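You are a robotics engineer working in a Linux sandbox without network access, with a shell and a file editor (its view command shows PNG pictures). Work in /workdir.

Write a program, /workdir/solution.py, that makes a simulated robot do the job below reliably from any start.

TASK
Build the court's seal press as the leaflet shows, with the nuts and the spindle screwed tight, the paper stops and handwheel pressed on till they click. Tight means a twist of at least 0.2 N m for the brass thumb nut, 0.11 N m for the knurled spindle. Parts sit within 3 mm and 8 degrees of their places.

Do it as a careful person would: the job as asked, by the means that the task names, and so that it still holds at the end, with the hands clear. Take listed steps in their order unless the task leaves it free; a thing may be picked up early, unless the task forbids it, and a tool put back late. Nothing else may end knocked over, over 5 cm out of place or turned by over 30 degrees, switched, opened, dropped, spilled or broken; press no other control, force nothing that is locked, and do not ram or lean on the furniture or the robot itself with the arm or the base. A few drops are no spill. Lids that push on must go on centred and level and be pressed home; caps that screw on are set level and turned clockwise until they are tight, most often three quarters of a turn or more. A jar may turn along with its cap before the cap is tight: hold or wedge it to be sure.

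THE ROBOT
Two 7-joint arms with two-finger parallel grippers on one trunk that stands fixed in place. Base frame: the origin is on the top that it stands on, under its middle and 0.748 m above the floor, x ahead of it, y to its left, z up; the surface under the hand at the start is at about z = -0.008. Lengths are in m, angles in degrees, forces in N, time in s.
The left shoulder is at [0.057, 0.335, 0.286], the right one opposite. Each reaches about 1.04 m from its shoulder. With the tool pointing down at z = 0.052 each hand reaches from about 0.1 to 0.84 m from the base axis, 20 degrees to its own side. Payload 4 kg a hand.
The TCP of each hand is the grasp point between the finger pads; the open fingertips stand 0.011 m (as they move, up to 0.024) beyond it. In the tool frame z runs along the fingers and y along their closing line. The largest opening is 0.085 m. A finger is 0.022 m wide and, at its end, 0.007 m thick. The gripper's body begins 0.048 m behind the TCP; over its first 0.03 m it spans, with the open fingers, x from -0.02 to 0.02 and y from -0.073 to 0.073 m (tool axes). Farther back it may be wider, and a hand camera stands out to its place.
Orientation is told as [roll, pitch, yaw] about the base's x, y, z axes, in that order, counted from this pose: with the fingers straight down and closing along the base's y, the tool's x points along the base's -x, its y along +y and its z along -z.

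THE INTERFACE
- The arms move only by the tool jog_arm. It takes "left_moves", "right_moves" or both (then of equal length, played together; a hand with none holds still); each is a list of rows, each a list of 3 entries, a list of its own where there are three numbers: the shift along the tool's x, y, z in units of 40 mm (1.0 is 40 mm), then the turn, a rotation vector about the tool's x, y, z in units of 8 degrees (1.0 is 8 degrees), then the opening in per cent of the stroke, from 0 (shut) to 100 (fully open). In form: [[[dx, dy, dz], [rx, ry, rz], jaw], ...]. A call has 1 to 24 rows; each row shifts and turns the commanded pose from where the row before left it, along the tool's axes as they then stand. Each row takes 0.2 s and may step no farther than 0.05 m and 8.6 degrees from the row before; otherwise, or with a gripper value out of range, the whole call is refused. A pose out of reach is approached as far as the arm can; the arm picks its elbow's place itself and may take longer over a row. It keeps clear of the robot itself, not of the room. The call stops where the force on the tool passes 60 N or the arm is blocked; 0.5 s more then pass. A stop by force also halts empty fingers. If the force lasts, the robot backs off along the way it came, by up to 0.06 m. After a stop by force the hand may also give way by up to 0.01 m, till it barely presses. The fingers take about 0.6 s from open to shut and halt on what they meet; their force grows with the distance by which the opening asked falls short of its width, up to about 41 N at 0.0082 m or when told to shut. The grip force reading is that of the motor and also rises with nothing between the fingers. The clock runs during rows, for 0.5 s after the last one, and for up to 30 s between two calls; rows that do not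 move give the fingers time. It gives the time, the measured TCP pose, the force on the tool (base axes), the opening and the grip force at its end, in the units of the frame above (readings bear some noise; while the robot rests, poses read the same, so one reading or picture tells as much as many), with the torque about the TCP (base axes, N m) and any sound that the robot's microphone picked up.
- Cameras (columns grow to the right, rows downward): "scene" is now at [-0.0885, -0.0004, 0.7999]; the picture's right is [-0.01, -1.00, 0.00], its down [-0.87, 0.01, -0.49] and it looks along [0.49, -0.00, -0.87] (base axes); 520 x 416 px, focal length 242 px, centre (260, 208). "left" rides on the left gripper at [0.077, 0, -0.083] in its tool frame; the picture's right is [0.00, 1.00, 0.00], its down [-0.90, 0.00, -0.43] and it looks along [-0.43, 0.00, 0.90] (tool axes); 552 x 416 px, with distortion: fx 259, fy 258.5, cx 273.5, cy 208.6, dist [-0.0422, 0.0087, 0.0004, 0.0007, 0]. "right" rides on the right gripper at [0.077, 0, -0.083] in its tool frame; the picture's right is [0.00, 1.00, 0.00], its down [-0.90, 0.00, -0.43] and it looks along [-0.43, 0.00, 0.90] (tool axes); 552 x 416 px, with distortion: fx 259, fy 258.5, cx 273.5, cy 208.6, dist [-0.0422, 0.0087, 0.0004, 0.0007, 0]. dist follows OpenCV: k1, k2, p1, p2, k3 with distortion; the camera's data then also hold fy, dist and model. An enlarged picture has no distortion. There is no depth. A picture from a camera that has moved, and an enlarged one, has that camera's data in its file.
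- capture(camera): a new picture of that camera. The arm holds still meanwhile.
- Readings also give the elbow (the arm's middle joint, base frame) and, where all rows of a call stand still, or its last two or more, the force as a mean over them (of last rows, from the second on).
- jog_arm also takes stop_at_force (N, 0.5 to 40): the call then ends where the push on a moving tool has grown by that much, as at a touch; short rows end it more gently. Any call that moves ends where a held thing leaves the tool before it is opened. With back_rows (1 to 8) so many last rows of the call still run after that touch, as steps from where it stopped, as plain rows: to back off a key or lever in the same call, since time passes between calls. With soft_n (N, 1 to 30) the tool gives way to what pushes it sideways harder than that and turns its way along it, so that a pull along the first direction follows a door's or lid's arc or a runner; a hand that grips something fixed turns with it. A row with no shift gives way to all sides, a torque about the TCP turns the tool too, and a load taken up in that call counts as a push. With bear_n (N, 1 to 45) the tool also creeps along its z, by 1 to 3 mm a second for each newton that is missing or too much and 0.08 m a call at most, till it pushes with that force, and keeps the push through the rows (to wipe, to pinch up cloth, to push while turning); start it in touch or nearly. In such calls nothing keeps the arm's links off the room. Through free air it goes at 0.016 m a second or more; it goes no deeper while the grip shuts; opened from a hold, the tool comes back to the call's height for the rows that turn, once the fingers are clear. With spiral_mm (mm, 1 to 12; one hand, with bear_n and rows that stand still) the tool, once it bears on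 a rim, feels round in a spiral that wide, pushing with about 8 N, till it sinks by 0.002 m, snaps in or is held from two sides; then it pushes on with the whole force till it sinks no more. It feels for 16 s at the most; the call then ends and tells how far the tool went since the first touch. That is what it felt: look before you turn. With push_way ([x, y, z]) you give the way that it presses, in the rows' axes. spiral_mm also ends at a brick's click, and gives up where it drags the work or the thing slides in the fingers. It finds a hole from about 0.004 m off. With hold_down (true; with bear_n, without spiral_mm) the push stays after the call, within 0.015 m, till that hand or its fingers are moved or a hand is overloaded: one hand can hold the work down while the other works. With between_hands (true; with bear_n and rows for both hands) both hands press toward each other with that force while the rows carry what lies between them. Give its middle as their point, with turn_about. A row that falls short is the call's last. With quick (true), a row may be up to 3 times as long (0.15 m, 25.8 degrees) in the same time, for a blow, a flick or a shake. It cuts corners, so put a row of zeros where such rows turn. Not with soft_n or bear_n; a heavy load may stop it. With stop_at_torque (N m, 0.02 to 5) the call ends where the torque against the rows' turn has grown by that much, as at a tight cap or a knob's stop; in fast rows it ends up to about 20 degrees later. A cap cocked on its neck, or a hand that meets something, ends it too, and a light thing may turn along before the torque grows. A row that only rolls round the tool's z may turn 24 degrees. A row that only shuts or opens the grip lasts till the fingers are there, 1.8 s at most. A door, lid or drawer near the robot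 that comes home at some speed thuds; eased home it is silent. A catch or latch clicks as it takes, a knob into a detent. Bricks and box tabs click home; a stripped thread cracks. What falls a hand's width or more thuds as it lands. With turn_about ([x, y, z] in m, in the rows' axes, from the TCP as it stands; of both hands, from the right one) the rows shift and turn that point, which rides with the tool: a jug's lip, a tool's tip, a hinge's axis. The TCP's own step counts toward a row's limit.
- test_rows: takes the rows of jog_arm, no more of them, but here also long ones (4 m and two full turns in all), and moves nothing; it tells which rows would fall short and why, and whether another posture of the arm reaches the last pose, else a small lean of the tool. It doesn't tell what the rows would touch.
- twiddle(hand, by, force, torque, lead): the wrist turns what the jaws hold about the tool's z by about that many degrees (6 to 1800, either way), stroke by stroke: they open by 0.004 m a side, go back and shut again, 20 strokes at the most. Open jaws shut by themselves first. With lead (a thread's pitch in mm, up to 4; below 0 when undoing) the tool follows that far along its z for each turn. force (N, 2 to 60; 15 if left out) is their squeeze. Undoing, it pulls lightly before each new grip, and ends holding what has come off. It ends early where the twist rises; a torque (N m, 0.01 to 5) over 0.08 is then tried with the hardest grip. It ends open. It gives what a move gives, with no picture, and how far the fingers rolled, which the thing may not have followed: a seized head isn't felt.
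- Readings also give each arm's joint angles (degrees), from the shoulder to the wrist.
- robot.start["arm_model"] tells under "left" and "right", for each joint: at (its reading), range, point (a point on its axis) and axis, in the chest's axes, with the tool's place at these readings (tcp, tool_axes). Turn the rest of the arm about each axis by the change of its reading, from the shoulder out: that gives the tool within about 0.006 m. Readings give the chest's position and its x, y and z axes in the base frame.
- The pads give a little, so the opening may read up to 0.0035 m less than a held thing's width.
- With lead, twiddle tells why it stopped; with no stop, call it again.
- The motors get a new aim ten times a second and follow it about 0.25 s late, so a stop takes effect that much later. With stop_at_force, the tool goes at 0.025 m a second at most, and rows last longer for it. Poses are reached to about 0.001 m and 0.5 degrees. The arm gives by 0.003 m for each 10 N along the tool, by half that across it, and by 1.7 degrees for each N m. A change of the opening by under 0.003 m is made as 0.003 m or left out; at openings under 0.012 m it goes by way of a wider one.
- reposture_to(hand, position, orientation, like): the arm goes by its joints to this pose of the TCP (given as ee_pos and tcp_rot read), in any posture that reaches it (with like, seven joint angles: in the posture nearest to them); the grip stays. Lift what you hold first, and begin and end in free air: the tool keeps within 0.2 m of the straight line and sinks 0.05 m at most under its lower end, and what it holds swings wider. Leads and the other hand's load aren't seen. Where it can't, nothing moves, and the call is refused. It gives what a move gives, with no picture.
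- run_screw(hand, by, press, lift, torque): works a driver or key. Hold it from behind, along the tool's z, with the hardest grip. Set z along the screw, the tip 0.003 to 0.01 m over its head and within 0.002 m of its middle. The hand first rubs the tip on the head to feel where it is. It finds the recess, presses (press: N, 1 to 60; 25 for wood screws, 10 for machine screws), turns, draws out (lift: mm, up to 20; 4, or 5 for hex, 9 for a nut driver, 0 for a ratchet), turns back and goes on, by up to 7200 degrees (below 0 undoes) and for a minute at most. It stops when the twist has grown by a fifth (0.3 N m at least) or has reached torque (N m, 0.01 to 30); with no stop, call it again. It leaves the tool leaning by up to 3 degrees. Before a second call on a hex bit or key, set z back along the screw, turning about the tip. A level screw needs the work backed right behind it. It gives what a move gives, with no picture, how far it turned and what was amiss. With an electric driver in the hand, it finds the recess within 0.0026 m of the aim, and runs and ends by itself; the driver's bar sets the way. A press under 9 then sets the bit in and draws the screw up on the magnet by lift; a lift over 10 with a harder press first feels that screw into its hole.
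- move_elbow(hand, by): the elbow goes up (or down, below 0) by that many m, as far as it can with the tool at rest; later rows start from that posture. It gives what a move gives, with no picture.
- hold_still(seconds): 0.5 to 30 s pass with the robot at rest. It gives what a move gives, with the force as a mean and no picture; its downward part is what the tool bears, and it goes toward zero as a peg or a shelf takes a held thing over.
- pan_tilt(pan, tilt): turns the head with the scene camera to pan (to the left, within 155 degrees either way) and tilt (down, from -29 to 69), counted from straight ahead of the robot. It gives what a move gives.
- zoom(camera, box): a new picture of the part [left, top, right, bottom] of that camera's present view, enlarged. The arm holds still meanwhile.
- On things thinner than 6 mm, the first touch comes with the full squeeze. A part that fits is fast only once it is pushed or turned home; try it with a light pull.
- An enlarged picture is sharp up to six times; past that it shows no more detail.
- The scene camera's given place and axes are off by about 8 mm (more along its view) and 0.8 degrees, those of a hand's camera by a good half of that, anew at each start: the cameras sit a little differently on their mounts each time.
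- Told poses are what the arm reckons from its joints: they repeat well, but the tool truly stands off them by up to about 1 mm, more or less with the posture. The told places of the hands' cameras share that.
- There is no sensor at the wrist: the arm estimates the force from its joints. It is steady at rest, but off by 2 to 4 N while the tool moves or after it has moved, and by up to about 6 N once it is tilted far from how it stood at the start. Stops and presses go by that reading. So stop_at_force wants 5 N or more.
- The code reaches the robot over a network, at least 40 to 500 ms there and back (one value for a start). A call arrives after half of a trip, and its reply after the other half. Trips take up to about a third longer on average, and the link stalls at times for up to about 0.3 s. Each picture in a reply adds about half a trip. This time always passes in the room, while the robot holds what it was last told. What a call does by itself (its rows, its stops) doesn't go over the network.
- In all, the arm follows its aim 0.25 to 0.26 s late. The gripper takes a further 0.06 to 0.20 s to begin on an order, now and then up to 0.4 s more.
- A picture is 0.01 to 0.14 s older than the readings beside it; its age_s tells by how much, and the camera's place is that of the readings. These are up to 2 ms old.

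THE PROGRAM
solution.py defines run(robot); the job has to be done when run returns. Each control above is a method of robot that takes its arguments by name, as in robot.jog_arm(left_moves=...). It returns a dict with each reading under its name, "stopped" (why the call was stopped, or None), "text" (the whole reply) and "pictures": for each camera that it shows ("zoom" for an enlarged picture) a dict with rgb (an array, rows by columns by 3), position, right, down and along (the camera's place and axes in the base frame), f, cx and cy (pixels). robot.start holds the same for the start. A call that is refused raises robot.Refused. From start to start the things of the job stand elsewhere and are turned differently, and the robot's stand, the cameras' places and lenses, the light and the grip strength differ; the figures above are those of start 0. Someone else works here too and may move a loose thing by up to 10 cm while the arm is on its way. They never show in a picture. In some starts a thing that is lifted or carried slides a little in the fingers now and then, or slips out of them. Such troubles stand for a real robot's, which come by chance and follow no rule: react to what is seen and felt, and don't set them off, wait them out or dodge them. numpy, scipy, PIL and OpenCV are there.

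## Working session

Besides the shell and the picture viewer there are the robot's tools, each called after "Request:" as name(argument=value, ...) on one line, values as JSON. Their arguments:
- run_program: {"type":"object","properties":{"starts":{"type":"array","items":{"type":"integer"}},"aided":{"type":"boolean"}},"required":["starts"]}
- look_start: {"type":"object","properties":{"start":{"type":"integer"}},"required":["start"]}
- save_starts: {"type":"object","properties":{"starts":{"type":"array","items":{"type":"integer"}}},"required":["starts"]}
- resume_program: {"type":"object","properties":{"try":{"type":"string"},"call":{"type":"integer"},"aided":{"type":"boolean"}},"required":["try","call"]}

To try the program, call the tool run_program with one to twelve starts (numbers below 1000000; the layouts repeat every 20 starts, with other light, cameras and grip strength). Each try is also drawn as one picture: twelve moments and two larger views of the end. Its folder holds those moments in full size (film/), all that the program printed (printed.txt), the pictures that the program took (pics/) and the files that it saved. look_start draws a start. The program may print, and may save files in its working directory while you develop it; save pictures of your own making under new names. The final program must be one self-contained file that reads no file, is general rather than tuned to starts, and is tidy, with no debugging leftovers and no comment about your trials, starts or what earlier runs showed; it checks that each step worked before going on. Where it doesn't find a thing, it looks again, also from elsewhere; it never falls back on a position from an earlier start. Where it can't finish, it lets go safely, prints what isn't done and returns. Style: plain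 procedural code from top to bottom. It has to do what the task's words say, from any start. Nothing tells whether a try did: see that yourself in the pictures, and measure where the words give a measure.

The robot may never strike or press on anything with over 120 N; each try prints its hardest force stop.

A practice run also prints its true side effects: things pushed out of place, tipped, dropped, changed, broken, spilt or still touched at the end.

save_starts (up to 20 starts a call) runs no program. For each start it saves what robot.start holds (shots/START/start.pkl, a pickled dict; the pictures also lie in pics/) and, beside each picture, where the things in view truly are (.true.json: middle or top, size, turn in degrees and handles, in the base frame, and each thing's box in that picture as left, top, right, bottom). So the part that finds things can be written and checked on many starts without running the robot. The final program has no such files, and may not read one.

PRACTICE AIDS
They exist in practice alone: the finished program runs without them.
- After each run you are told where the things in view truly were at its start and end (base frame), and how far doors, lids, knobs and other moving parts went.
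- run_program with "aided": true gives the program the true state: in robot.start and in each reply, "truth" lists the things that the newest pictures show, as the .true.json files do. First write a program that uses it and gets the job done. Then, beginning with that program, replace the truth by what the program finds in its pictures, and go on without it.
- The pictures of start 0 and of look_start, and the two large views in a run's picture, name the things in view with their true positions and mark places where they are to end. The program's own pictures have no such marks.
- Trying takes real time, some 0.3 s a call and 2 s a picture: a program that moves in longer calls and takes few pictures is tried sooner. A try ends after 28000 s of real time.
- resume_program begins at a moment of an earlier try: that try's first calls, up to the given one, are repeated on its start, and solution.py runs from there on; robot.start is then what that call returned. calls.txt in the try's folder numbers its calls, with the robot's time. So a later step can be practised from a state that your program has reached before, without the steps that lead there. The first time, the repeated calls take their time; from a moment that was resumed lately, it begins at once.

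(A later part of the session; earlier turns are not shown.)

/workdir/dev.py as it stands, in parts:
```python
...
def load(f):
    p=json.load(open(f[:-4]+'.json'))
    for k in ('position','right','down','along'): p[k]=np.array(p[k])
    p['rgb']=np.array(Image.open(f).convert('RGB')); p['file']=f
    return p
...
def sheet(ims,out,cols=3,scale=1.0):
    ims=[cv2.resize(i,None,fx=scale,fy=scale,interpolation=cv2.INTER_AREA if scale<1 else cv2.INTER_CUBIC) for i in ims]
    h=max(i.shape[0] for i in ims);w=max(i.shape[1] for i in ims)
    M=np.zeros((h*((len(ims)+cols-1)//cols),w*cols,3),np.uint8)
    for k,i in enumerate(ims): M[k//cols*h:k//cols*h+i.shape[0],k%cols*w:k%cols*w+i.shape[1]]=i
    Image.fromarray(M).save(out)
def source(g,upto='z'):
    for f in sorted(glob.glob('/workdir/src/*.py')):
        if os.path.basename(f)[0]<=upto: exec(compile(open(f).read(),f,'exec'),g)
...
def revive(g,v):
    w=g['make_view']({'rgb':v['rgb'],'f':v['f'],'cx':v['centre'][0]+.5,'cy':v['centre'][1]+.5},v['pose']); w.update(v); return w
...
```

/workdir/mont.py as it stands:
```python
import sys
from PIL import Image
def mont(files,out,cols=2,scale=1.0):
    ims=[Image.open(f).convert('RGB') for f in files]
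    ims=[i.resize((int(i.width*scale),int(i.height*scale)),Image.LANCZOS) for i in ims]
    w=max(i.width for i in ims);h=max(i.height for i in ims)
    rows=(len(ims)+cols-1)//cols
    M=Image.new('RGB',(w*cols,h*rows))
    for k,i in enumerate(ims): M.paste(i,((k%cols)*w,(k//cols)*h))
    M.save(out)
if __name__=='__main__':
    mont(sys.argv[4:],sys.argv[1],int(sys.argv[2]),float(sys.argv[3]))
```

```bash
cd /workdir && for s in 0 3; do grep -h "twiddle" runs/018_start$s/log.txt | sed 's/ sw=[^ ]* //; s/ e=[^]]*]//' | cut -c1-620; done; grep -h "^\(172\|173\|257\|259\|261\|345\) " runs/018_start3/log.txt | sed 's/ sw=.*e=[^]]*]//' | cut -c1-420;  python mont.py v/a.png 4 0.7 runs/018_start0/k0{390,399,403,406}a.jpg runs/018_start3/k0{383,396,399,348}a.jpg; grep -h "CHECKPOINT touch" runs/018*/out.txt
```

```text
398 t=745.5 twiddle {'by': 360, 'force': 20, 'torque': 0.3, 'lead': 1.25} | r [325.5  67.4 131.7] [-0.3, -2.4, 51.9] F[-0.4, -1.3, 0.0] M[-0.01, -0.07, 0.03] o=38.1 g=0.0q=[81, 36, 38, 99, -27, 52, -161] >> fingers rolled: 360.0 / strokes: 3
400 t=778.0 twiddle {'by': 360, 'force': 20, 'torque': 0.3, 'lead': 1.25} | r [324.8  66.6 130.2] [-0.8, -2.7, 51.9] F[-0.3, -0.3, 0.0] M[0.09, -0.01, 0.24] o=38.5 g=0.0q=[81, 35, 37, 99, -26, 51, -162] >> fingers rolled: 360.0 / strokes: 3
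402 t=810.8 twiddle {'by': 360, 'force': 20, 'torque': 0.3, 'lead': 1.25} | r [324.9  66.8 129.9] [-1.3, -2.6, 52.0] F[-0.4, -1.0, -0.1] M[0.25, -0.07, 0.18] o=38.5 g=0.1q=[82, 36, 38, 99, -26, 51, -162] >> fingers rolled: 360.0 / strokes: 3
391 t=825.7 twiddle {'by': 360, 'force': 20, 'torque': 0.3, 'lead': 1.25} | r [274.4  78.5 135.1] [0.5, 0.4, 61.2] F[2.2, 1.4, 0.6] M[-0.24, 0.26, 0.14] o=38.4 g=0.0q=[86, 35, 36, 99, -25, 55, -158] >> fingers rolled: 360.0 / strokes: 3
393 t=858.8 twiddle {'by': 360, 'force': 20, 'torque': 0.3, 'lead': 1.25} | r [274.6  78.4 133.6] [1.0, 0.7, 61.0] F[-2.1, 0.5, -1.9] M[-0.12, -0.37, 0.07] o=38.4 g=0.1q=[86, 36, 38, 99, -27, 56, -156] >> fingers rolled: 360.0 / strokes: 3
395 t=891.6 twiddle {'by': 360, 'force': 20, 'torque': 0.3, 'lead': 1.25} | r [274.6  78.  132.5] [1.4, 0.5, 61.2] F[-0.6, -0.8, -1.0] M[0.28, -0.11, 0.05] o=38.4 g=0.0q=[85, 35, 37, 99, -27, 56, -156] >> fingers rolled: 360.0 / strokes: 3
172 t=349.7 jog_arm {'left_moves': 2, 'stop_at_force': 9} | l [276.5  25.9  83. ] [0.0, 0.9, 121.4] F[-1.0, 1.4, 3.7] M[-0.06, -0.02, 0.14] o=11.6 g=47.0
173 t=366.8 jog_arm {'left_moves': 10, 'bear_n': 12, 'spiral_mm': 3} | l [279.6  26.9  82.5] [-0.2, 1.2, 120.9] F[-1.7, 3.8, 6.0] M[-0.34, -0.05, -0.11] o=11.6 g=46.5 >> the left tool went since the first touch: [0.003, 0.0007, -0.0003]
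257 t=529.7 jog_arm {'left_moves': 10, 'bear_n': 12, 'spiral_mm': 3} | l [275.9  26.7  99.5] [-0.9, 1.2, 91.0] F[0.6, 0.4, 0.1] M[-0.08, 0.1, -0.08] o=24.0 g=46.8 >> the left tool went since the first touch: [-0.0003, 0.0014, -0.0001] / stopped in row 10 (left hand): it sank and bears again, or is held from two sides; the commanded pose is now the measured one
259 t=538.5 jog_arm {'left_moves': 10, 'bear_n': 12, 'spiral_mm': 3} | l [275.6  25.9  99.5] [-1.9, 0.9, 90.2] F[0.7, 1.8, -2.8] M[-0.46, -0.09, 0.0] o=24.0 g=46.4 >> the left tool went since the first touch: [-0.0004, -0.0003, 0.0001] / stopped in row 10 (left hand): it sank and bears again, or is held from two sides; the commanded pose is now the measured one
261 t=558.1 jog_arm {'left_moves': 10, 'bear_n': 12, 'spiral_mm': 3} | l [275.8  25.2  78.2] [-1.5, -0.1, 91.2] F[-2.8, 3.4, 4.6] M[-0.28, 0.02, 0.06] o=24.0 g=46.9 >> the left tool went since the first touch: [0.0001, -0.0004, -0.0014]
345 t=724.4 jog_arm {'right_moves': 10, 'bear_n': 12, 'spiral_mm': 3} | r [275.   26.4 109. ] [0.2, -1.4, -88.3] F[0.3, 1.5, -3.0] M[-0.17, -0.28, 0.02] o=29.9 g=46.6 >> the right tool went since the first touch: [-0.0013, 0.0003, -0.0105] / stopped in row 10 (right hand): it sank and bears again, or is held from two sides; the commanded pose is now the measured one
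[397 722s] CHECKPOINT touch
[404 653s] CHECKPOINT touch
[390 803s] CHECKPOINT touch
[397 792s] CHECKPOINT touch
```

View /workdir/v/a.png

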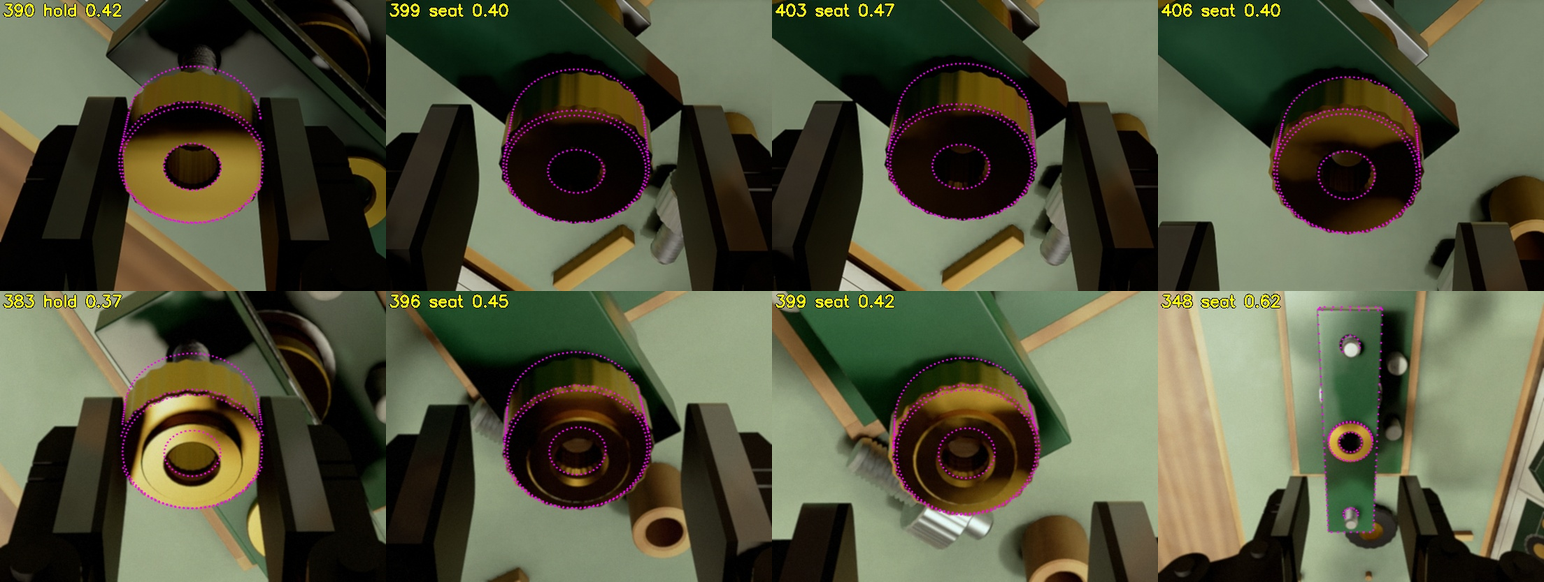

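```bash
cd /workdir && cat >> dev.py <<'E'
def kload(g,f):
    d=pickle.load(open(f,'rb')); d['file']=f
    for v in d['views']: v['rgb']=cv2.imdecode(v['rgb'],1)
    d['views']=[revive(g,v) for v in d['views']]; return d
def kname(g,d):
    sh=d['items'][0][0]
    return min(g['SHAPES'],key=lambda n:np.abs(g['SHAPES'][n][0]['half']-sh[0]['half']).sum()+9*(g['SHAPES'][n][0]['paint']!=sh[0]['paint'])) if sh[0]['half'][0]<70 else 'press'
def kfind(g,pat,name=None,text=''):
    out=[]
    for f in sorted(glob.glob(f'/workdir/runs/{pat}/k*.pkl')):
        d=pickle.load(open(f,'rb'))
        if (name is None or kname(g,d)==name) and d['text'].startswith(text): out.append(f)
    return out
E
python - <<'E'
from dev import *
source(globals()); G=globals()
ims=[]
for f in kfind(G,'018_start3','thumb nut')[:6]: ims+=[v['rgb'] for v in kload(G,f)['views']][:1]
for f in kfind(G,'018_start17','black pillar')[5:11]: ims+=[v['rgb'] for v in kload(G,f)['views']]
for f in kfind(G,'018_start5','brass pillar')[7:13]: ims+=[v['rgb'] for v in kload(G,f)['views']]
sheet(ims,'v/a.png',5,0.6)
E
ls runs/002_start0/pics | head -30; ls pics | head
```

```text
000_left.json
000_left.png
000_right.json
000_right.png
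000_scene.json
000_scene.png
```

View /workdir/v/a.png

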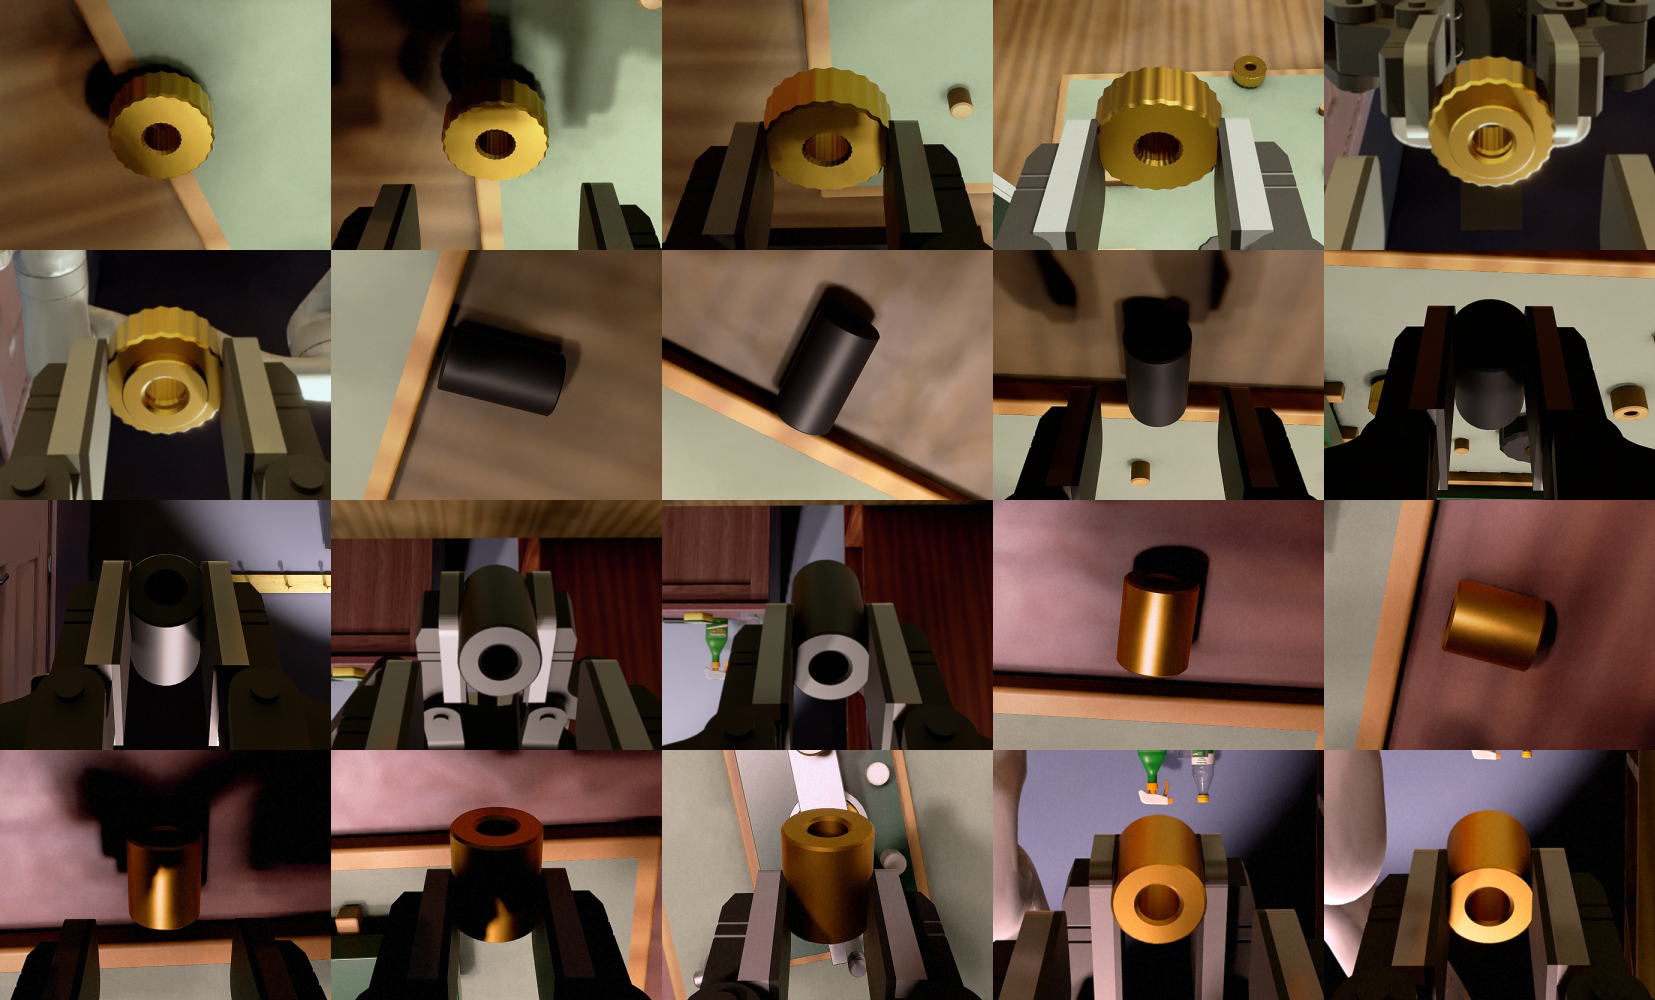

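```bash
cd /workdir && ls && wc -l src/* exp/e9.py exp/harness.py dev.py && cat mk.sh o.sh ed.py
```

```text
dev.py
ed.py
exp
mk.sh
mont.py
o.sh
pics
runs
shots
solution.py
src
st
start0
v
   99 src/a_geometry.py
  123 src/b_shapes.py
  168 src/c_edges.py
  113 src/d_search.py
  137 src/e_motion.py
  161 src/f_cameras.py
  132 src/g_finding.py
  179 src/h_planning.py
  229 src/i_handling.py
   81 src/j_building.py
   38 exp/e9.py
   55 exp/harness.py
  108 dev.py
 1623 total
#!/bin/bash
# mk.sh exp/eN.py [checkpoint.pkl]
cat src/*.py exp/harness.py $1 > solution.py
if [ -n "$2" ]; then n=$(basename $2 .pkl | sed 's/^c0*//'); echo "RESUME=('$(base64 -w0 $2)',$n)" >> solution.py; else echo "RESUME=None" >> solution.py; fi
python -m pyflakes solution.py 2>/dev/null | head; python -c "import ast;ast.parse(open('solution.py').read())"
#!/bin/bash
grep -v "\] \(left\|right\) \(press\|mount\)\|unwind\|CHECKPOINT lined\|^  File\|^    " $1/out.txt | sed "s/'cost': \([0-9]*\.[0-9][0-9]\)[0-9]*/\1/; s/'[a-z]*': //g; s/  */ /g; s/\(\.[0-9]\)\(99999\|00000\)[0-9]*/\1/g; s/\[ /[/g"
def sub(p,a,b,n=1):
    import glob
    if '/' not in p: p=glob.glob('/workdir/src/'+p+'_*.py')[0]
    s=open(p).read(); assert s.count(a)==n or (n==0 and a in s),(p,a,s.count(a)); open(p,'w').write(s.replace(a,b))
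```

```bash
cd /workdir && cat src/a_geometry.py src/b_shapes.py
```

```text
"""Builds the seal press that the leaflet shows. Lengths are in mm, angles in degrees."""

from functools import lru_cache

import cv2
import numpy as np
from scipy.optimize import least_squares
from scipy.spatial.transform import Rotation

HANDS = ("left", "right")
SIDE = {"left": 1, "right": -1}
OTHER = {"left": "right", "right": "left"}
X, Y, Z = np.eye(3)

state = {}


class Failed(Exception):
    """A step did not work out."""


# ---------------------------------------------------------------- poses

def frame(position=(0, 0, 0), axes=np.eye(3)):
    pose = np.eye(4)
    pose[:3, :3] = axes
    pose[:3, 3] = position
    return pose


def shift(x=0, y=0, z=0):
    return frame((x, y, z))


def spin(vector):
    """Rotation matrix of a rotation vector in degrees."""
    return Rotation.from_rotvec(vector, degrees=True).as_matrix()


def turn(axis, angle):
    return frame(axes=spin(axis * angle))


def turn_vector(axes):
    return Rotation.from_matrix(axes).as_rotvec(degrees=True)


def inverse(pose):
    return frame(-pose[:3, :3].T @ pose[:3, 3], pose[:3, :3].T)


def carry(pose, points):
    return np.asarray(points) @ pose[:3, :3].T + pose[:3, 3]


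def nudged(pose, change):
    """The pose shifted, and turned about its own origin, along the outer axes."""
    return frame(pose[:3, 3] + change[:3], spin(change[3:]) @ pose[:3, :3])


def difference(pose, other):
    """The change that nudges other onto pose."""
    return np.r_[pose[:3, 3] - other[:3, 3], turn_vector(pose[:3, :3] @ other[:3, :3].T)]


def length(vectors):
    return np.linalg.norm(vectors, axis=-1)


def unit(vectors):
    return vectors / np.maximum(length(vectors), 1e-9)[..., None]


def wrapped(angle):
    return (angle + 180) % 360 - 180


def heading(vector):
    return np.degrees(np.arctan2(vector[1], vector[0]))


def angle_between(a, b):
    return np.degrees(np.arccos(np.clip(a @ b, -1, 1)))


def lean(pose):
    return angle_between(pose[:3, 2], Z)


def leaning(azimuth, tilt):
    """Axes whose z leans by tilt towards azimuth."""
    return spin(Z * azimuth) @ spin(Y * tilt)


def downward(azimuth, tilt=0):
    """Tool axes with the fingers down and the camera towards azimuth; tilt lifts the camera."""
    return spin(Z * azimuth) @ spin(X * 180) @ spin(Y * tilt)


# ---------------------------------------------------------------- shapes

def rod(radius, low, high, bevels=(0, 0), at=(0, 0), bores=(), paint=None):
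    """An upright cylinder. A bore is (x, y, radius) and shows on both end faces."""
    return {"round": True, "half": np.array([radius, radius, (high - low) / 2]), "bevels": bevels,
            "middle": np.array([*at, (low + high) / 2]), "bores": bores, "paint": paint}


def block(size_x, size_y, low, high, at=(0, 0), bores=(), paint=None):
    return {"round": False, "half": np.array([size_x, size_y, high - low]) / 2,
            "middle": np.array([*at, (low + high) / 2]), "bores": bores, "paint": paint}


def tube(radius, inner, low, high, bevel=0.6, at=(0, 0), paint=None):
    return rod(radius, low, high, (bevel, bevel), at, [(0, 0, inner)], paint)


ROD_X, ROD_TOP, PLATE_TOP = 52, 106.4, 16
HOLE_X, HOLE_Y = 26, 33
BOARD_THICK, REST_TOP = 10, 8

# Each part stands along its z as it does in the press; the origin is the middle of its main body.
SHAPES = {
    "paper stop": [rod(6.5, -9, 9, (0, 1.1), paint="white"), rod(3, -19, -9, (0.9, 0))],
    "counter die": [rod(19, -6, 6, (1, 1), paint="red")],
    "seal die": [rod(19, -4.5, 4.5, (0.6, 0.6), paint="brass"), rod(6, 4.5, 40.5, (0, 2.5))],
    "black pillar": [tube(9.9, 5, -18, 18, paint="black")],
    "guide bar": [block(131.9, 23.7, -4, 4, bores=[(-ROD_X, 0, 4.7), (0, 0, 6.7), (ROD_X, 0, 4.7)], paint="steel")],
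    "brass pillar": [tube(9.9, 5, -12, 12, paint="brass")],
    "bridge": [block(135.2, 29.3, -7, 7, bores=[(-ROD_X, 0, 4.6), (ROD_X, 0, 4.6)], paint="green"),
               tube(12.1, 6.2, 7, 8, 0, paint="brass")],
    "thumb nut": [tube(13, 5, -7, 7, paint="brass")],
    "spindle": [rod(13, -7, 7, (0.6, 0.6), paint="steel"), rod(5.5, -31, -7, (1, 0), paint="steel"),
                rod(5, 7, 17, (0, 1))],
    "handwheel": [rod(26.7, -6, 6, (1.2, 1.5), paint="black"), rod(12, 6, 10, (0, 4), paint="brass")],
}

# The press and its board, from the middle of the base's underside: x to the right, y to the leaflet.
PLATE = [block(149.35, 89.75, 0, PLATE_TOP, bores=[(s * HOLE_X, HOLE_Y, 3.23) for s in (-1, 1)], paint="green"),
         tube(23.66, 19.9, PLATE_TOP, 20.4, 0), block(167, 106.9, 0, 6.6)]
RODS = [rod(3.9, PLATE_TOP, ROD_TOP, (0, 0.9), (s * ROD_X, 0)) for s in (-1, 1)]
BOARD = [block(658.4, 268.5, -BOARD_THICK, 0, (0, 15))]
MAT = [block(644, 254, 0, 0.2, (0, 15))]
HOLDERS = [tube(11, 6.3, 0, 25, 0, (-150, 20)), rod(4.6, 0, 6, at=(145, 20))]
for side in (-1, 1):
    HOLDERS += [rod(3.8, 0, 7, at=(side * x, y)) for x, y in ((220, 20), (285, 20), (280, -65))]
    HOLDERS += [block(8, 42, 0, REST_TOP, (side * x, 105)) for x in (160, 220)]
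    HOLDERS += [tube(9, 3.3, 0, 10, 0, (side * 221 + 1, -65))]

GROUND = [block(660, 270, -200, 0, (0, 15)), block(3000, 3000, -200, -BOARD_THICK)]
WALLS = [block(400, 3000, 0, 2000, (s * 820, 0)) for s in (-1, 1)] + [block(3000, 400, 0, 2000, (0, 570))]
LEAFLET = [block(421, 3, 0, 310, (0, 1.5)), block(421, 60, -20, 310, (0, 30))]
LEAFLET_PLACE = shift(0, 154, -BOARD_THICK) @ turn(X, -29)

# The robot's own mast and arm stands, in the base frame.
STANDS = [block(130, 70, -30, 20), block(60, 60, 20, 300)]
for side in (-1, 1):
    STANDS += [block(120, 120, -30, 10, (60, side * 330)), rod(50, 10, 340, at=(60, side * 330))]

STROKE = 85.2
PAD_WIDE, PAD_THICK, PAD_LONG = 21.8, 6.5, 37.5


def tip_reach(opening):
    """How far the fingertips stand beyond the TCP; they swing on links."""
    return np.sqrt(57.15 ** 2 - (opening / 2 - 5.5) ** 2) - 32.65


def pads(opening):
    """Both finger pads as the hand's camera sees them: a shape and its pose in the tool's frame."""
    shape = []
    for low in (opening / 2, -opening / 2 - PAD_THICK):
        shape.append(block(PAD_WIDE, PAD_LONG - 5, low, low + PAD_THICK, (0, (PAD_LONG + 5) / 2)))
        shape += [rod(5, low, low + PAD_THICK, at=(s * (PAD_WIDE / 2 - 5), 5)) for s in (-1, 1)]
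    return shape, frame(Z * tip_reach(opening), spin(X * -90))


def fingers(opening):
    """What backs the pads, and the links that carry them, in the tool's frame."""
    shape = []
    for side in (-1, 1):
        shape += [block(15, 13, -18, tip_reach(opening) - 6.5, (0, side * (opening / 2 + 7.5))),
                  block(28, 33, -60, tip_reach(opening) - 42, (0, side * (opening / 2 + 19.5)))]
    return shape


PALM = [block(36, 146, -100, -48), rod(46, -300, -100), block(20, 44, -122, -85, (-45, 0)),
        block(66, 28, -117, -84, (66, 0)), block(47, 94, -165, -143, (56.5, 0))]


def extent(shape):
    """How far a shape reaches from its origin."""
    return length(skin(shape, 50)).max()


def skin(shape, spacing):
    """Points all over a shape's surface."""
    points = []
    for solid in shape:
        half = solid["half"]
        grid = np.stack(np.meshgrid(*(np.linspace(-1, 1, int(2 * h / spacing) + 2) for h in half)), -1).reshape(-1, 3)
        grid = grid[np.abs(grid).max(axis=1) == 1]
        if solid["round"]:
            grid[:, :2] = unit(grid[:, :2]) * np.abs(grid[:, :2]).max(axis=1, keepdims=True)
        points.append(solid["middle"] + grid * half)
    return np.concatenate(points)


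def clearance(points, things, enough=20.0):
    """Each point's distance from the nearest of the things, which are shapes with poses; below 0 inside."""
    columns, nearest = np.ascontiguousarray(np.transpose(points)), np.full(len(points), float(enough))
    for shape, pose in things:
        local = pose[:3, :3].T @ (columns - pose[:3, 3:])
        low, high = local.min(axis=1), local.max(axis=1)
        for solid in shape:
            if (np.abs(solid["middle"] - (low + high) / 2) - solid["half"] - (high - low) / 2).max() < enough:
                x, y, z = np.abs(local - solid["middle"][:, None])
                beyond = np.array([np.hypot(x, y), 0 * y, z] if solid["round"] else [x, y, z]) - solid["half"][:, None]
                outside = np.sqrt(np.sum(np.maximum(beyond, 0) ** 2, axis=0))
                nearest = np.minimum(nearest, outside + np.minimum(beyond.max(axis=0), 0))
    return nearest
```

```bash
cd /workdir && cat src/c_edges.py src/d_search.py
```

```text
# ---------------------------------------------------------------- edges of a shape in a picture

def circle(middle, radius, spacing):
    """Points, outward directions and tangents round a level circle."""
    angles = np.linspace(0, 2 * np.pi, max(12, int(2 * np.pi * radius / spacing)), endpoint=False)
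    outward = np.c_[np.cos(angles), np.sin(angles), 0 * angles]
    return middle + radius * outward, outward, np.c_[-outward[:, 1], outward[:, 0], 0 * angles]


def line(start, end, spacing):
    """Points and tangents along a straight edge."""
    count = max(1, int(length(end - start) / spacing))
    shares = (np.arange(count)[:, None] + 0.5) / count
    return start + shares * (end - start), np.tile(unit(end - start), (count, 1))


def solid_edges(solid, eye, spacing):
    """Yields points, tangents and weights of the edges that face the eye; outlines weigh most."""
    middle, half = solid["middle"], solid["half"]

    def weights(points, normal, other_normal):
        facing = [np.sum((eye - points) * n, axis=1) > 0 for n in (normal, other_normal)]
        return (facing[0] ^ facing[1]) + 0.5 * (facing[0] & facing[1])

    if solid["round"]:
        ends = []
        for way, bevel in zip((-Z, Z), solid["bevels"]):
            ends.append(middle + way * (half[2] - bevel))
            points, outward, tangents = circle(ends[-1], half[0], spacing)
            yield points, tangents, weights(points, outward, outward + way if bevel else way)
            if bevel:
                points, outward, tangents = circle(middle + way * half[2], half[0] - bevel, spacing)
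                yield points, tangents, weights(points, outward + way, way)
        towards = (eye - middle) * (1, 1, 0)
        if length(towards) > half[0] and length(ends[1] - ends[0]) > spacing / 2:
            near = half[0] / length(towards)
            for across in (np.cross(Z, unit(towards)), np.cross(unit(towards), Z)):
                flank = half[0] * (near * unit(towards) + np.sqrt(1 - near ** 2) * across)
                points, tangents = line(ends[0] + flank, ends[1] + flank, spacing)
                yield points, tangents, np.ones(len(points))
    else:
        for along, first, second in ((X, Y, Z), (Y, Z, X), (Z, X, Y)):
            for a, b in ((first, second), (first, -second), (-first, second), (-first, -second)):
                points, tangents = line(middle + (a + b - along) * half, middle + (a + b + along) * half, 2 * spacing)
                yield points, tangents, weights(points, a, b)
    for way in (-Z, Z):
        if (eye - middle) @ way > half[2]:
            for x, y, radius in solid["bores"]:
                points, _, tangents = circle(middle + (x, y, 0) + way * half[2], radius, spacing)
                yield points, tangents, np.full(len(points), 0.6 if solid["round"] else 1.0)


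def hidden(points, eye, shape, margin=-0.05):
    """Which points the shape hides from the eye, all in the shape's own frame."""
    rays = eye - points
    rays[np.abs(rays) < 1e-9] = 1e-9
    result = np.zeros(len(points), bool)
    for solid in shape:
        local, half = points - solid["middle"], solid["half"] + margin
        low, high = -half, half
        if solid["round"]:
            low, high = low + Z * solid["bevels"][0], high - Z * solid["bevels"][1]
        first, second = (low - local) / rays, (high - local) / rays
        enter, leave = np.minimum(first, second), np.maximum(first, second)
        if solid["round"]:
            squared = np.sum(rays[:, :2] ** 2, axis=1)
            nearest = -np.sum(rays[:, :2] * local[:, :2], axis=1) / squared
            chord = nearest ** 2 - (np.sum(local[:, :2] ** 2, axis=1) - half[0] ** 2) / squared
            chord = np.sign(chord) * np.sqrt(np.abs(chord))
            enter[:, :2], leave[:, :2] = (nearest - chord)[:, None], (nearest + chord)[:, None]
        result |= np.maximum(enter.max(axis=1), 0) < np.minimum(leave.min(axis=1), 1)
    return result


def screened(points, eye, things, margin=-0.05):
    """Which points any of the things hides from the eye."""
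    result = np.zeros(len(points), bool)
    for shape, pose in things:
        result |= hidden(carry(inverse(pose), points), carry(inverse(pose), eye), shape, margin)
    return result


def project(view, points):
    local = carry(inverse(view["pose"]), points)
    return view["centre"] + view["f"] * local[..., :2] / np.maximum(local[..., 2:], 1)


def outline(shape, pose, view, spacing, blockers=()):
    """The visible edge points of a shape: places, pixels, normals in the picture and weights."""
    eye = carry(inverse(pose), view["pose"][:3, 3])
    edges = [edge for solid in shape for edge in solid_edges(solid, eye, spacing)]
    points, tangents, weights = (np.concatenate(column) for column in zip(*edges))
    keep = weights > 0
    keep[keep] = ~hidden(points[keep], eye, shape)
    points, tangents, weights = carry(pose, points[keep]), tangents[keep] @ pose[:3, :3].T, weights[keep]
    keep = ~screened(points, view["pose"][:3, 3], blockers)
    pixels = project(view, points[keep])
    along = unit(project(view, points[keep] + 0.1 * tangents[keep]) - pixels)
    return points[keep], pixels, along[:, ::-1] * (1, -1), weights[keep]


def make_view(picture, camera_pose, blockers=()):
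    """A picture made ready for measuring: its camera, and gradients that favour colour over shade."""
    level = np.log(cv2.GaussianBlur(picture["rgb"].astype(np.float32), (0, 0), 0.8) + 30)
    red, green, blue = cv2.split(level)
    channels = cv2.merge([(red + green + blue) / 3, 2 * (red - green), red + green - 2 * blue])
    return {"pose": camera_pose, "f": picture["f"], "centre": np.array([picture["cx"], picture["cy"]]) - 0.5,
            "rgb": picture["rgb"], "blockers": list(blockers), "size": np.array(picture["rgb"].shape[1::-1]),
            "dx": cv2.Sobel(channels, -1, 1, 0, scale=1 / 8), "dy": cv2.Sobel(channels, -1, 0, 1, scale=1 / 8)}


def inside(view, pixels):
    return np.all((pixels > 2) & (pixels < view["size"] - 3), axis=-1)


def edge_profiles(view, pixels, normals, reach):
    """How much the picture looks like a sharp edge across each normal, in steps of half a pixel."""
    offsets = np.arange(-2 * reach - 6, 2 * reach + 7) / 2
    spots = (pixels[:, None] + normals[:, None] * offsets[:, None]).astype(np.float32)
    dx, dy = (cv2.remap(view[key], spots, None, cv2.INTER_LINEAR) for key in ("dx", "dy"))
    nx, ny = normals.T[:, :, None, None].astype(np.float32)
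    strength = np.maximum(length(dx * nx + dy * ny) - length(dy * nx - dx * ny), 0)
    crest = np.maximum(strength[:, 6:-6] - 0.5 * np.minimum(strength[:, :-12], strength[:, 12:]) - 0.004, 0)
    peak = cv2.dilate(crest, np.ones((1, 9))) + 1e-6
    return offsets[6:-6], (crest / peak) ** 4 * peak / (peak + 0.025)


def fit(shape, pose, views, slack, reach=2.0, prior=None, axes=np.eye(3)):
    """Draws a shape onto the edges within reach. Slack tells how far it may shift along and turn about the axes.

    Gives the pose, the share of the edges that the pictures bear out, and the pose's covariance.
    """
    prior = pose if prior is None else prior
    freedoms = np.kron(np.eye(2), axes) / np.maximum(slack, 1e-3)
    stiffness = freedoms @ freedoms.T
    spacing = max(0.8, max(solid["half"].max() for solid in shape) / 60)
    finest = min(length(view["pose"][:3, 3] - pose[:3, 3]) / view["f"] for view in views)
    for blur in (*np.geomspace(max(reach, finest), finest, 5), finest):
        sides = []
        for view in views:
            points, pixels, normals, weights = outline(shape, pose, view, spacing, view["blockers"])
            keep = inside(view, pixels)
            if keep.sum() < 8:
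                continue
            points, pixels, normals, weights = points[keep], pixels[keep], normals[keep], weights[keep]
            local = carry(inverse(view["pose"]), points)
            grain = local[:, 2:] / view["f"]
            ways = np.c_[normals, -np.sum(normals * local[:, :2], axis=1) / local[:, 2]] @ view["pose"][:3, :3].T
            slopes = np.c_[ways, np.radians(np.cross(points - pose[:3, 3], ways))]
            offsets, profiles = edge_profiles(view, pixels, normals, int(3 * blur / grain.mean()) + 3)
            sides.append((slopes, weights, offsets * grain, profiles, np.maximum(blur, grain)))
        if not sides:
            return pose, 0.0, np.linalg.inv(stiffness)
        strayed, change = difference(pose, prior), np.zeros(6)
        for _ in range(4):
            normal, pull, borne, total = stiffness.copy(), -stiffness @ strayed, 0, 0
            for slopes, weights, offsets, profiles, width in sides:
                votes = profiles * np.exp(-0.5 * ((offsets - (slopes @ change)[:, None]) / width) ** 2)
                found = np.sum(votes ** 2 * offsets, axis=1) / (np.sum(votes ** 2, axis=1) + 1e-12)
                trust = weights * votes.max(axis=1)
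                normal += slopes.T * (trust / (3 * width[:, 0]) ** 2) @ slopes
                pull += slopes.T @ (trust * found / (3 * width[:, 0]) ** 2)
                borne, total = borne + trust.sum(), total + weights.sum()
            change = np.linalg.solve(normal, pull)
        pose = nudged(pose, change)
    return pose, borne / total, np.linalg.inv(normal)


# ---------------------------------------------------------------- searching a picture for a shape

def ramp(values, none, full):
    return np.clip((values - none) / (full - none), 0, 1)


def tones(rgb, reference, haze):
    """Lightness, redness and yellowness against a reference colour; haze mutes what happens in the dark."""
    level = np.log((rgb.astype(np.float32) + haze) / (reference.astype(np.float32) + haze))
    return level.mean(axis=-1), level[..., 0] - level[..., 1], level[..., 1] - level[..., 2]


def standing_out(view):
    """How much each pixel differs from its surroundings, 0 to 1. A close view has no surroundings to go by."""
    scale = (view["pose"][2, 3] - state["press"][2, 3]) / view["f"] / 3
    if scale * view["size"][1] < 40:
        return 1
    small = cv2.resize(view["rgb"], None, fx=scale, fy=scale, interpolation=cv2.INTER_AREA)
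    small = cv2.medianBlur(cv2.copyMakeBorder(small, *[13] * 4, cv2.BORDER_REFLECT), 27)
    differences = []
    for x, y in ((13, 13), (7, 7), (7, 19), (19, 7), (19, 19)):
        light, red, yellow = tones(view["rgb"], cv2.resize(small[y:y - 26, x:x - 26], view["size"]), 80)
        differences.append(np.sqrt(light ** 2 + 12 * red ** 2 + 6 * yellow ** 2))
    return ramp(np.min(differences, axis=0), 0.08, 0.2)


def paint_map(view, paint):
    """How well each pixel suits a paint, 0 to 1, judged against the mat's colour in that camera."""
    if "paints" not in view:
        light, red, yellow = tones(view["rgb"], view["mat"], 6)
        neutral = ramp(red, 0.4, 0.25) * ramp(red, -0.15, -0.05) * ramp(yellow, 0.2, 0.03)
        paints = {"red": ramp(red, 0.7, 1.1),
                  "green": ramp(red, -0.1, -0.35),
                  "brass": ramp(yellow - 0.5 * red, 0.15, 0.55) * ramp(red, 0.05, 0.2),
                  "black": ramp(light, -0.3, -0.7) * ramp(red, 0.65, 0.4) * ramp(red, -0.3, -0.1) * ramp(yellow, 0.55, 0.25),
                  "steel": neutral * np.maximum(ramp(red - yellow, 0.04, 0.12), ramp(light, -0.2, -0.6)),
                  "white": neutral * ramp(red - yellow, 0.04, 0.12) * ramp(light, -0.5, 0.1)}
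        odd = standing_out(view)
        view["paints"] = {name: (match * odd).astype(np.float32) for name, match in paints.items()}
    return view["paints"][paint]


def paint_pattern(shape, pose, view):
    """Weights that average over a shape's painted pixels, less its fringe, and the corner where they begin."""
    hulls = [cv2.convexHull(project(view, carry(pose, skin([solid], 5 if solid["round"] else 200))).round().astype(np.int32))
             for solid in shape]
    fringe = int(3 * view["f"] / length(pose[:3, 3] - view["pose"][:3, 3])) + 1
    every = np.concatenate(hulls)[:, 0]
    corner = np.maximum(every.min(axis=0) - fringe - 2, -view["size"])
    size = np.clip(every.max(axis=0) + fringe + 3 - corner, 1, 3 * view["size"])
    painted, whole = np.zeros((2, size[1], size[0]), np.float32)
    for solid, hull in zip(shape, hulls):
        cv2.fillConvexPoly(painted, (hull - corner).astype(np.int32), int(solid["paint"] == shape[0]["paint"]))
        cv2.fillConvexPoly(whole, (hull - corner).astype(np.int32), 1)
    ring = cv2.dilate(whole, np.ones((2 * fringe + 1,) * 2)) - whole
    return painted / (painted.sum() + 1) - 0.7 * ring / (ring.sum() + 1), corner


def paint_share(shape, pose, view):
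    """How well the shape's paint fills its outline in the picture, and stops there."""
    pattern, corner = paint_pattern(shape, pose, view)
    window = cv2.warpAffine(paint_map(view, shape[0]["paint"]), np.c_[np.eye(2), -corner], pattern.shape[::-1])
    return max(0.0, float(np.sum(window * pattern)))


def plan_view(view, middle, half, grain, paint):
    """A square of the picture, redrawn as if its camera looked straight down, with the edges' directions."""
    eye = view["pose"][:3, 3]
    f, size = (eye[2] - middle[2]) / grain, int(2 * half / grain)
    pose = frame(eye, spin(X * 180))
    centre = size / 2 - (middle - eye)[:2] * (1, -1) / grain
    lens, flat_lens = (np.array([[g, 0, c[0]], [0, g, c[1]], [0, 0, 1]]) for g, c in ((view["f"], view["centre"]), (f, centre)))
    warp = lens @ view["pose"][:3, :3].T @ pose[:3, :3] @ np.linalg.inv(flat_lens)

    def redrawn(picture, border=cv2.BORDER_CONSTANT):
        return cv2.warpPerspective(picture, warp, (size, size), flags=cv2.INTER_LINEAR | cv2.WARP_INVERSE_MAP, borderMode=border)

    smooth = cv2.GaussianBlur(view["rgb"], (0, 0), max(0.1, 0.35 * grain * view["f"] / length(middle - eye)))
    flat = make_view({"rgb": redrawn(smooth, cv2.BORDER_REPLICATE), "f": f, "cx": centre[0] + 0.5, "cy": centre[1] + 0.5}, pose)
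    doubled = np.dstack([np.sum(flat["dx"] ** 2 - flat["dy"] ** 2, axis=2), np.sum(2 * flat["dx"] * flat["dy"], axis=2)])
    strength = np.sqrt(length(doubled)) * redrawn(np.ones(smooth.shape[:2], np.float32))
    crest = np.maximum(strength - 0.7 * cv2.GaussianBlur(strength, (0, 0), 2.5) - 0.003, 0)
    flat["directions"] = cv2.GaussianBlur(unit(doubled) * (crest / (crest + 0.02))[..., None], (0, 0), 0.8)
    if paint:
        flat["paint"] = redrawn(paint_map(view, paint))
    return flat


def rough_matches(shape, attitudes, view, middle, half, grain, paint=None):
    """The best place in a square for each attitude, as (score, pose), best first."""
    flat = plan_view(view, middle, half + 1.7 * extent(shape) + 10 * grain, grain, paint)
    steps, matches = int(half / grain), []
    for attitude in attitudes:
        pose = shift(*middle[:2]) @ attitude
        _, pixels, normals, weights = outline(shape, pose, flat, 1.5 * grain)
        painted, corner = paint_pattern(shape, pose, flat)
        low, high = corner - steps, corner + painted.shape[::-1] + steps
        if low.min() < 0 or np.any(high > flat["size"]):
            continue
        window = np.s_[low[1]:high[1], low[0]:high[0]]
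        pattern = np.zeros((*painted.shape, 2), np.float32)
        spots = (pixels - corner).round().astype(int)
        doubled = np.c_[normals[:, 0] ** 2 - normals[:, 1] ** 2, 2 * normals[:, 0] * normals[:, 1]]
        np.add.at(pattern, (spots[:, 1], spots[:, 0]), doubled * (weights / weights.sum())[:, None])
        scores = np.maximum(cv2.matchTemplate(flat["directions"][window], pattern, cv2.TM_CCORR), 0)
        if paint:
            scores *= 0.15 + np.maximum(cv2.matchTemplate(flat["paint"][window], painted, cv2.TM_CCORR), 0)
        _, score, _, spot = cv2.minMaxLoc(scores)
        scale = (view["pose"][2, 3] - pose[2, 3]) / flat["f"]
        matches.append((score, shift((spot[0] - steps) * scale, (steps - spot[1]) * scale) @ pose))
    return sorted(matches, key=lambda match: -match[0])
```

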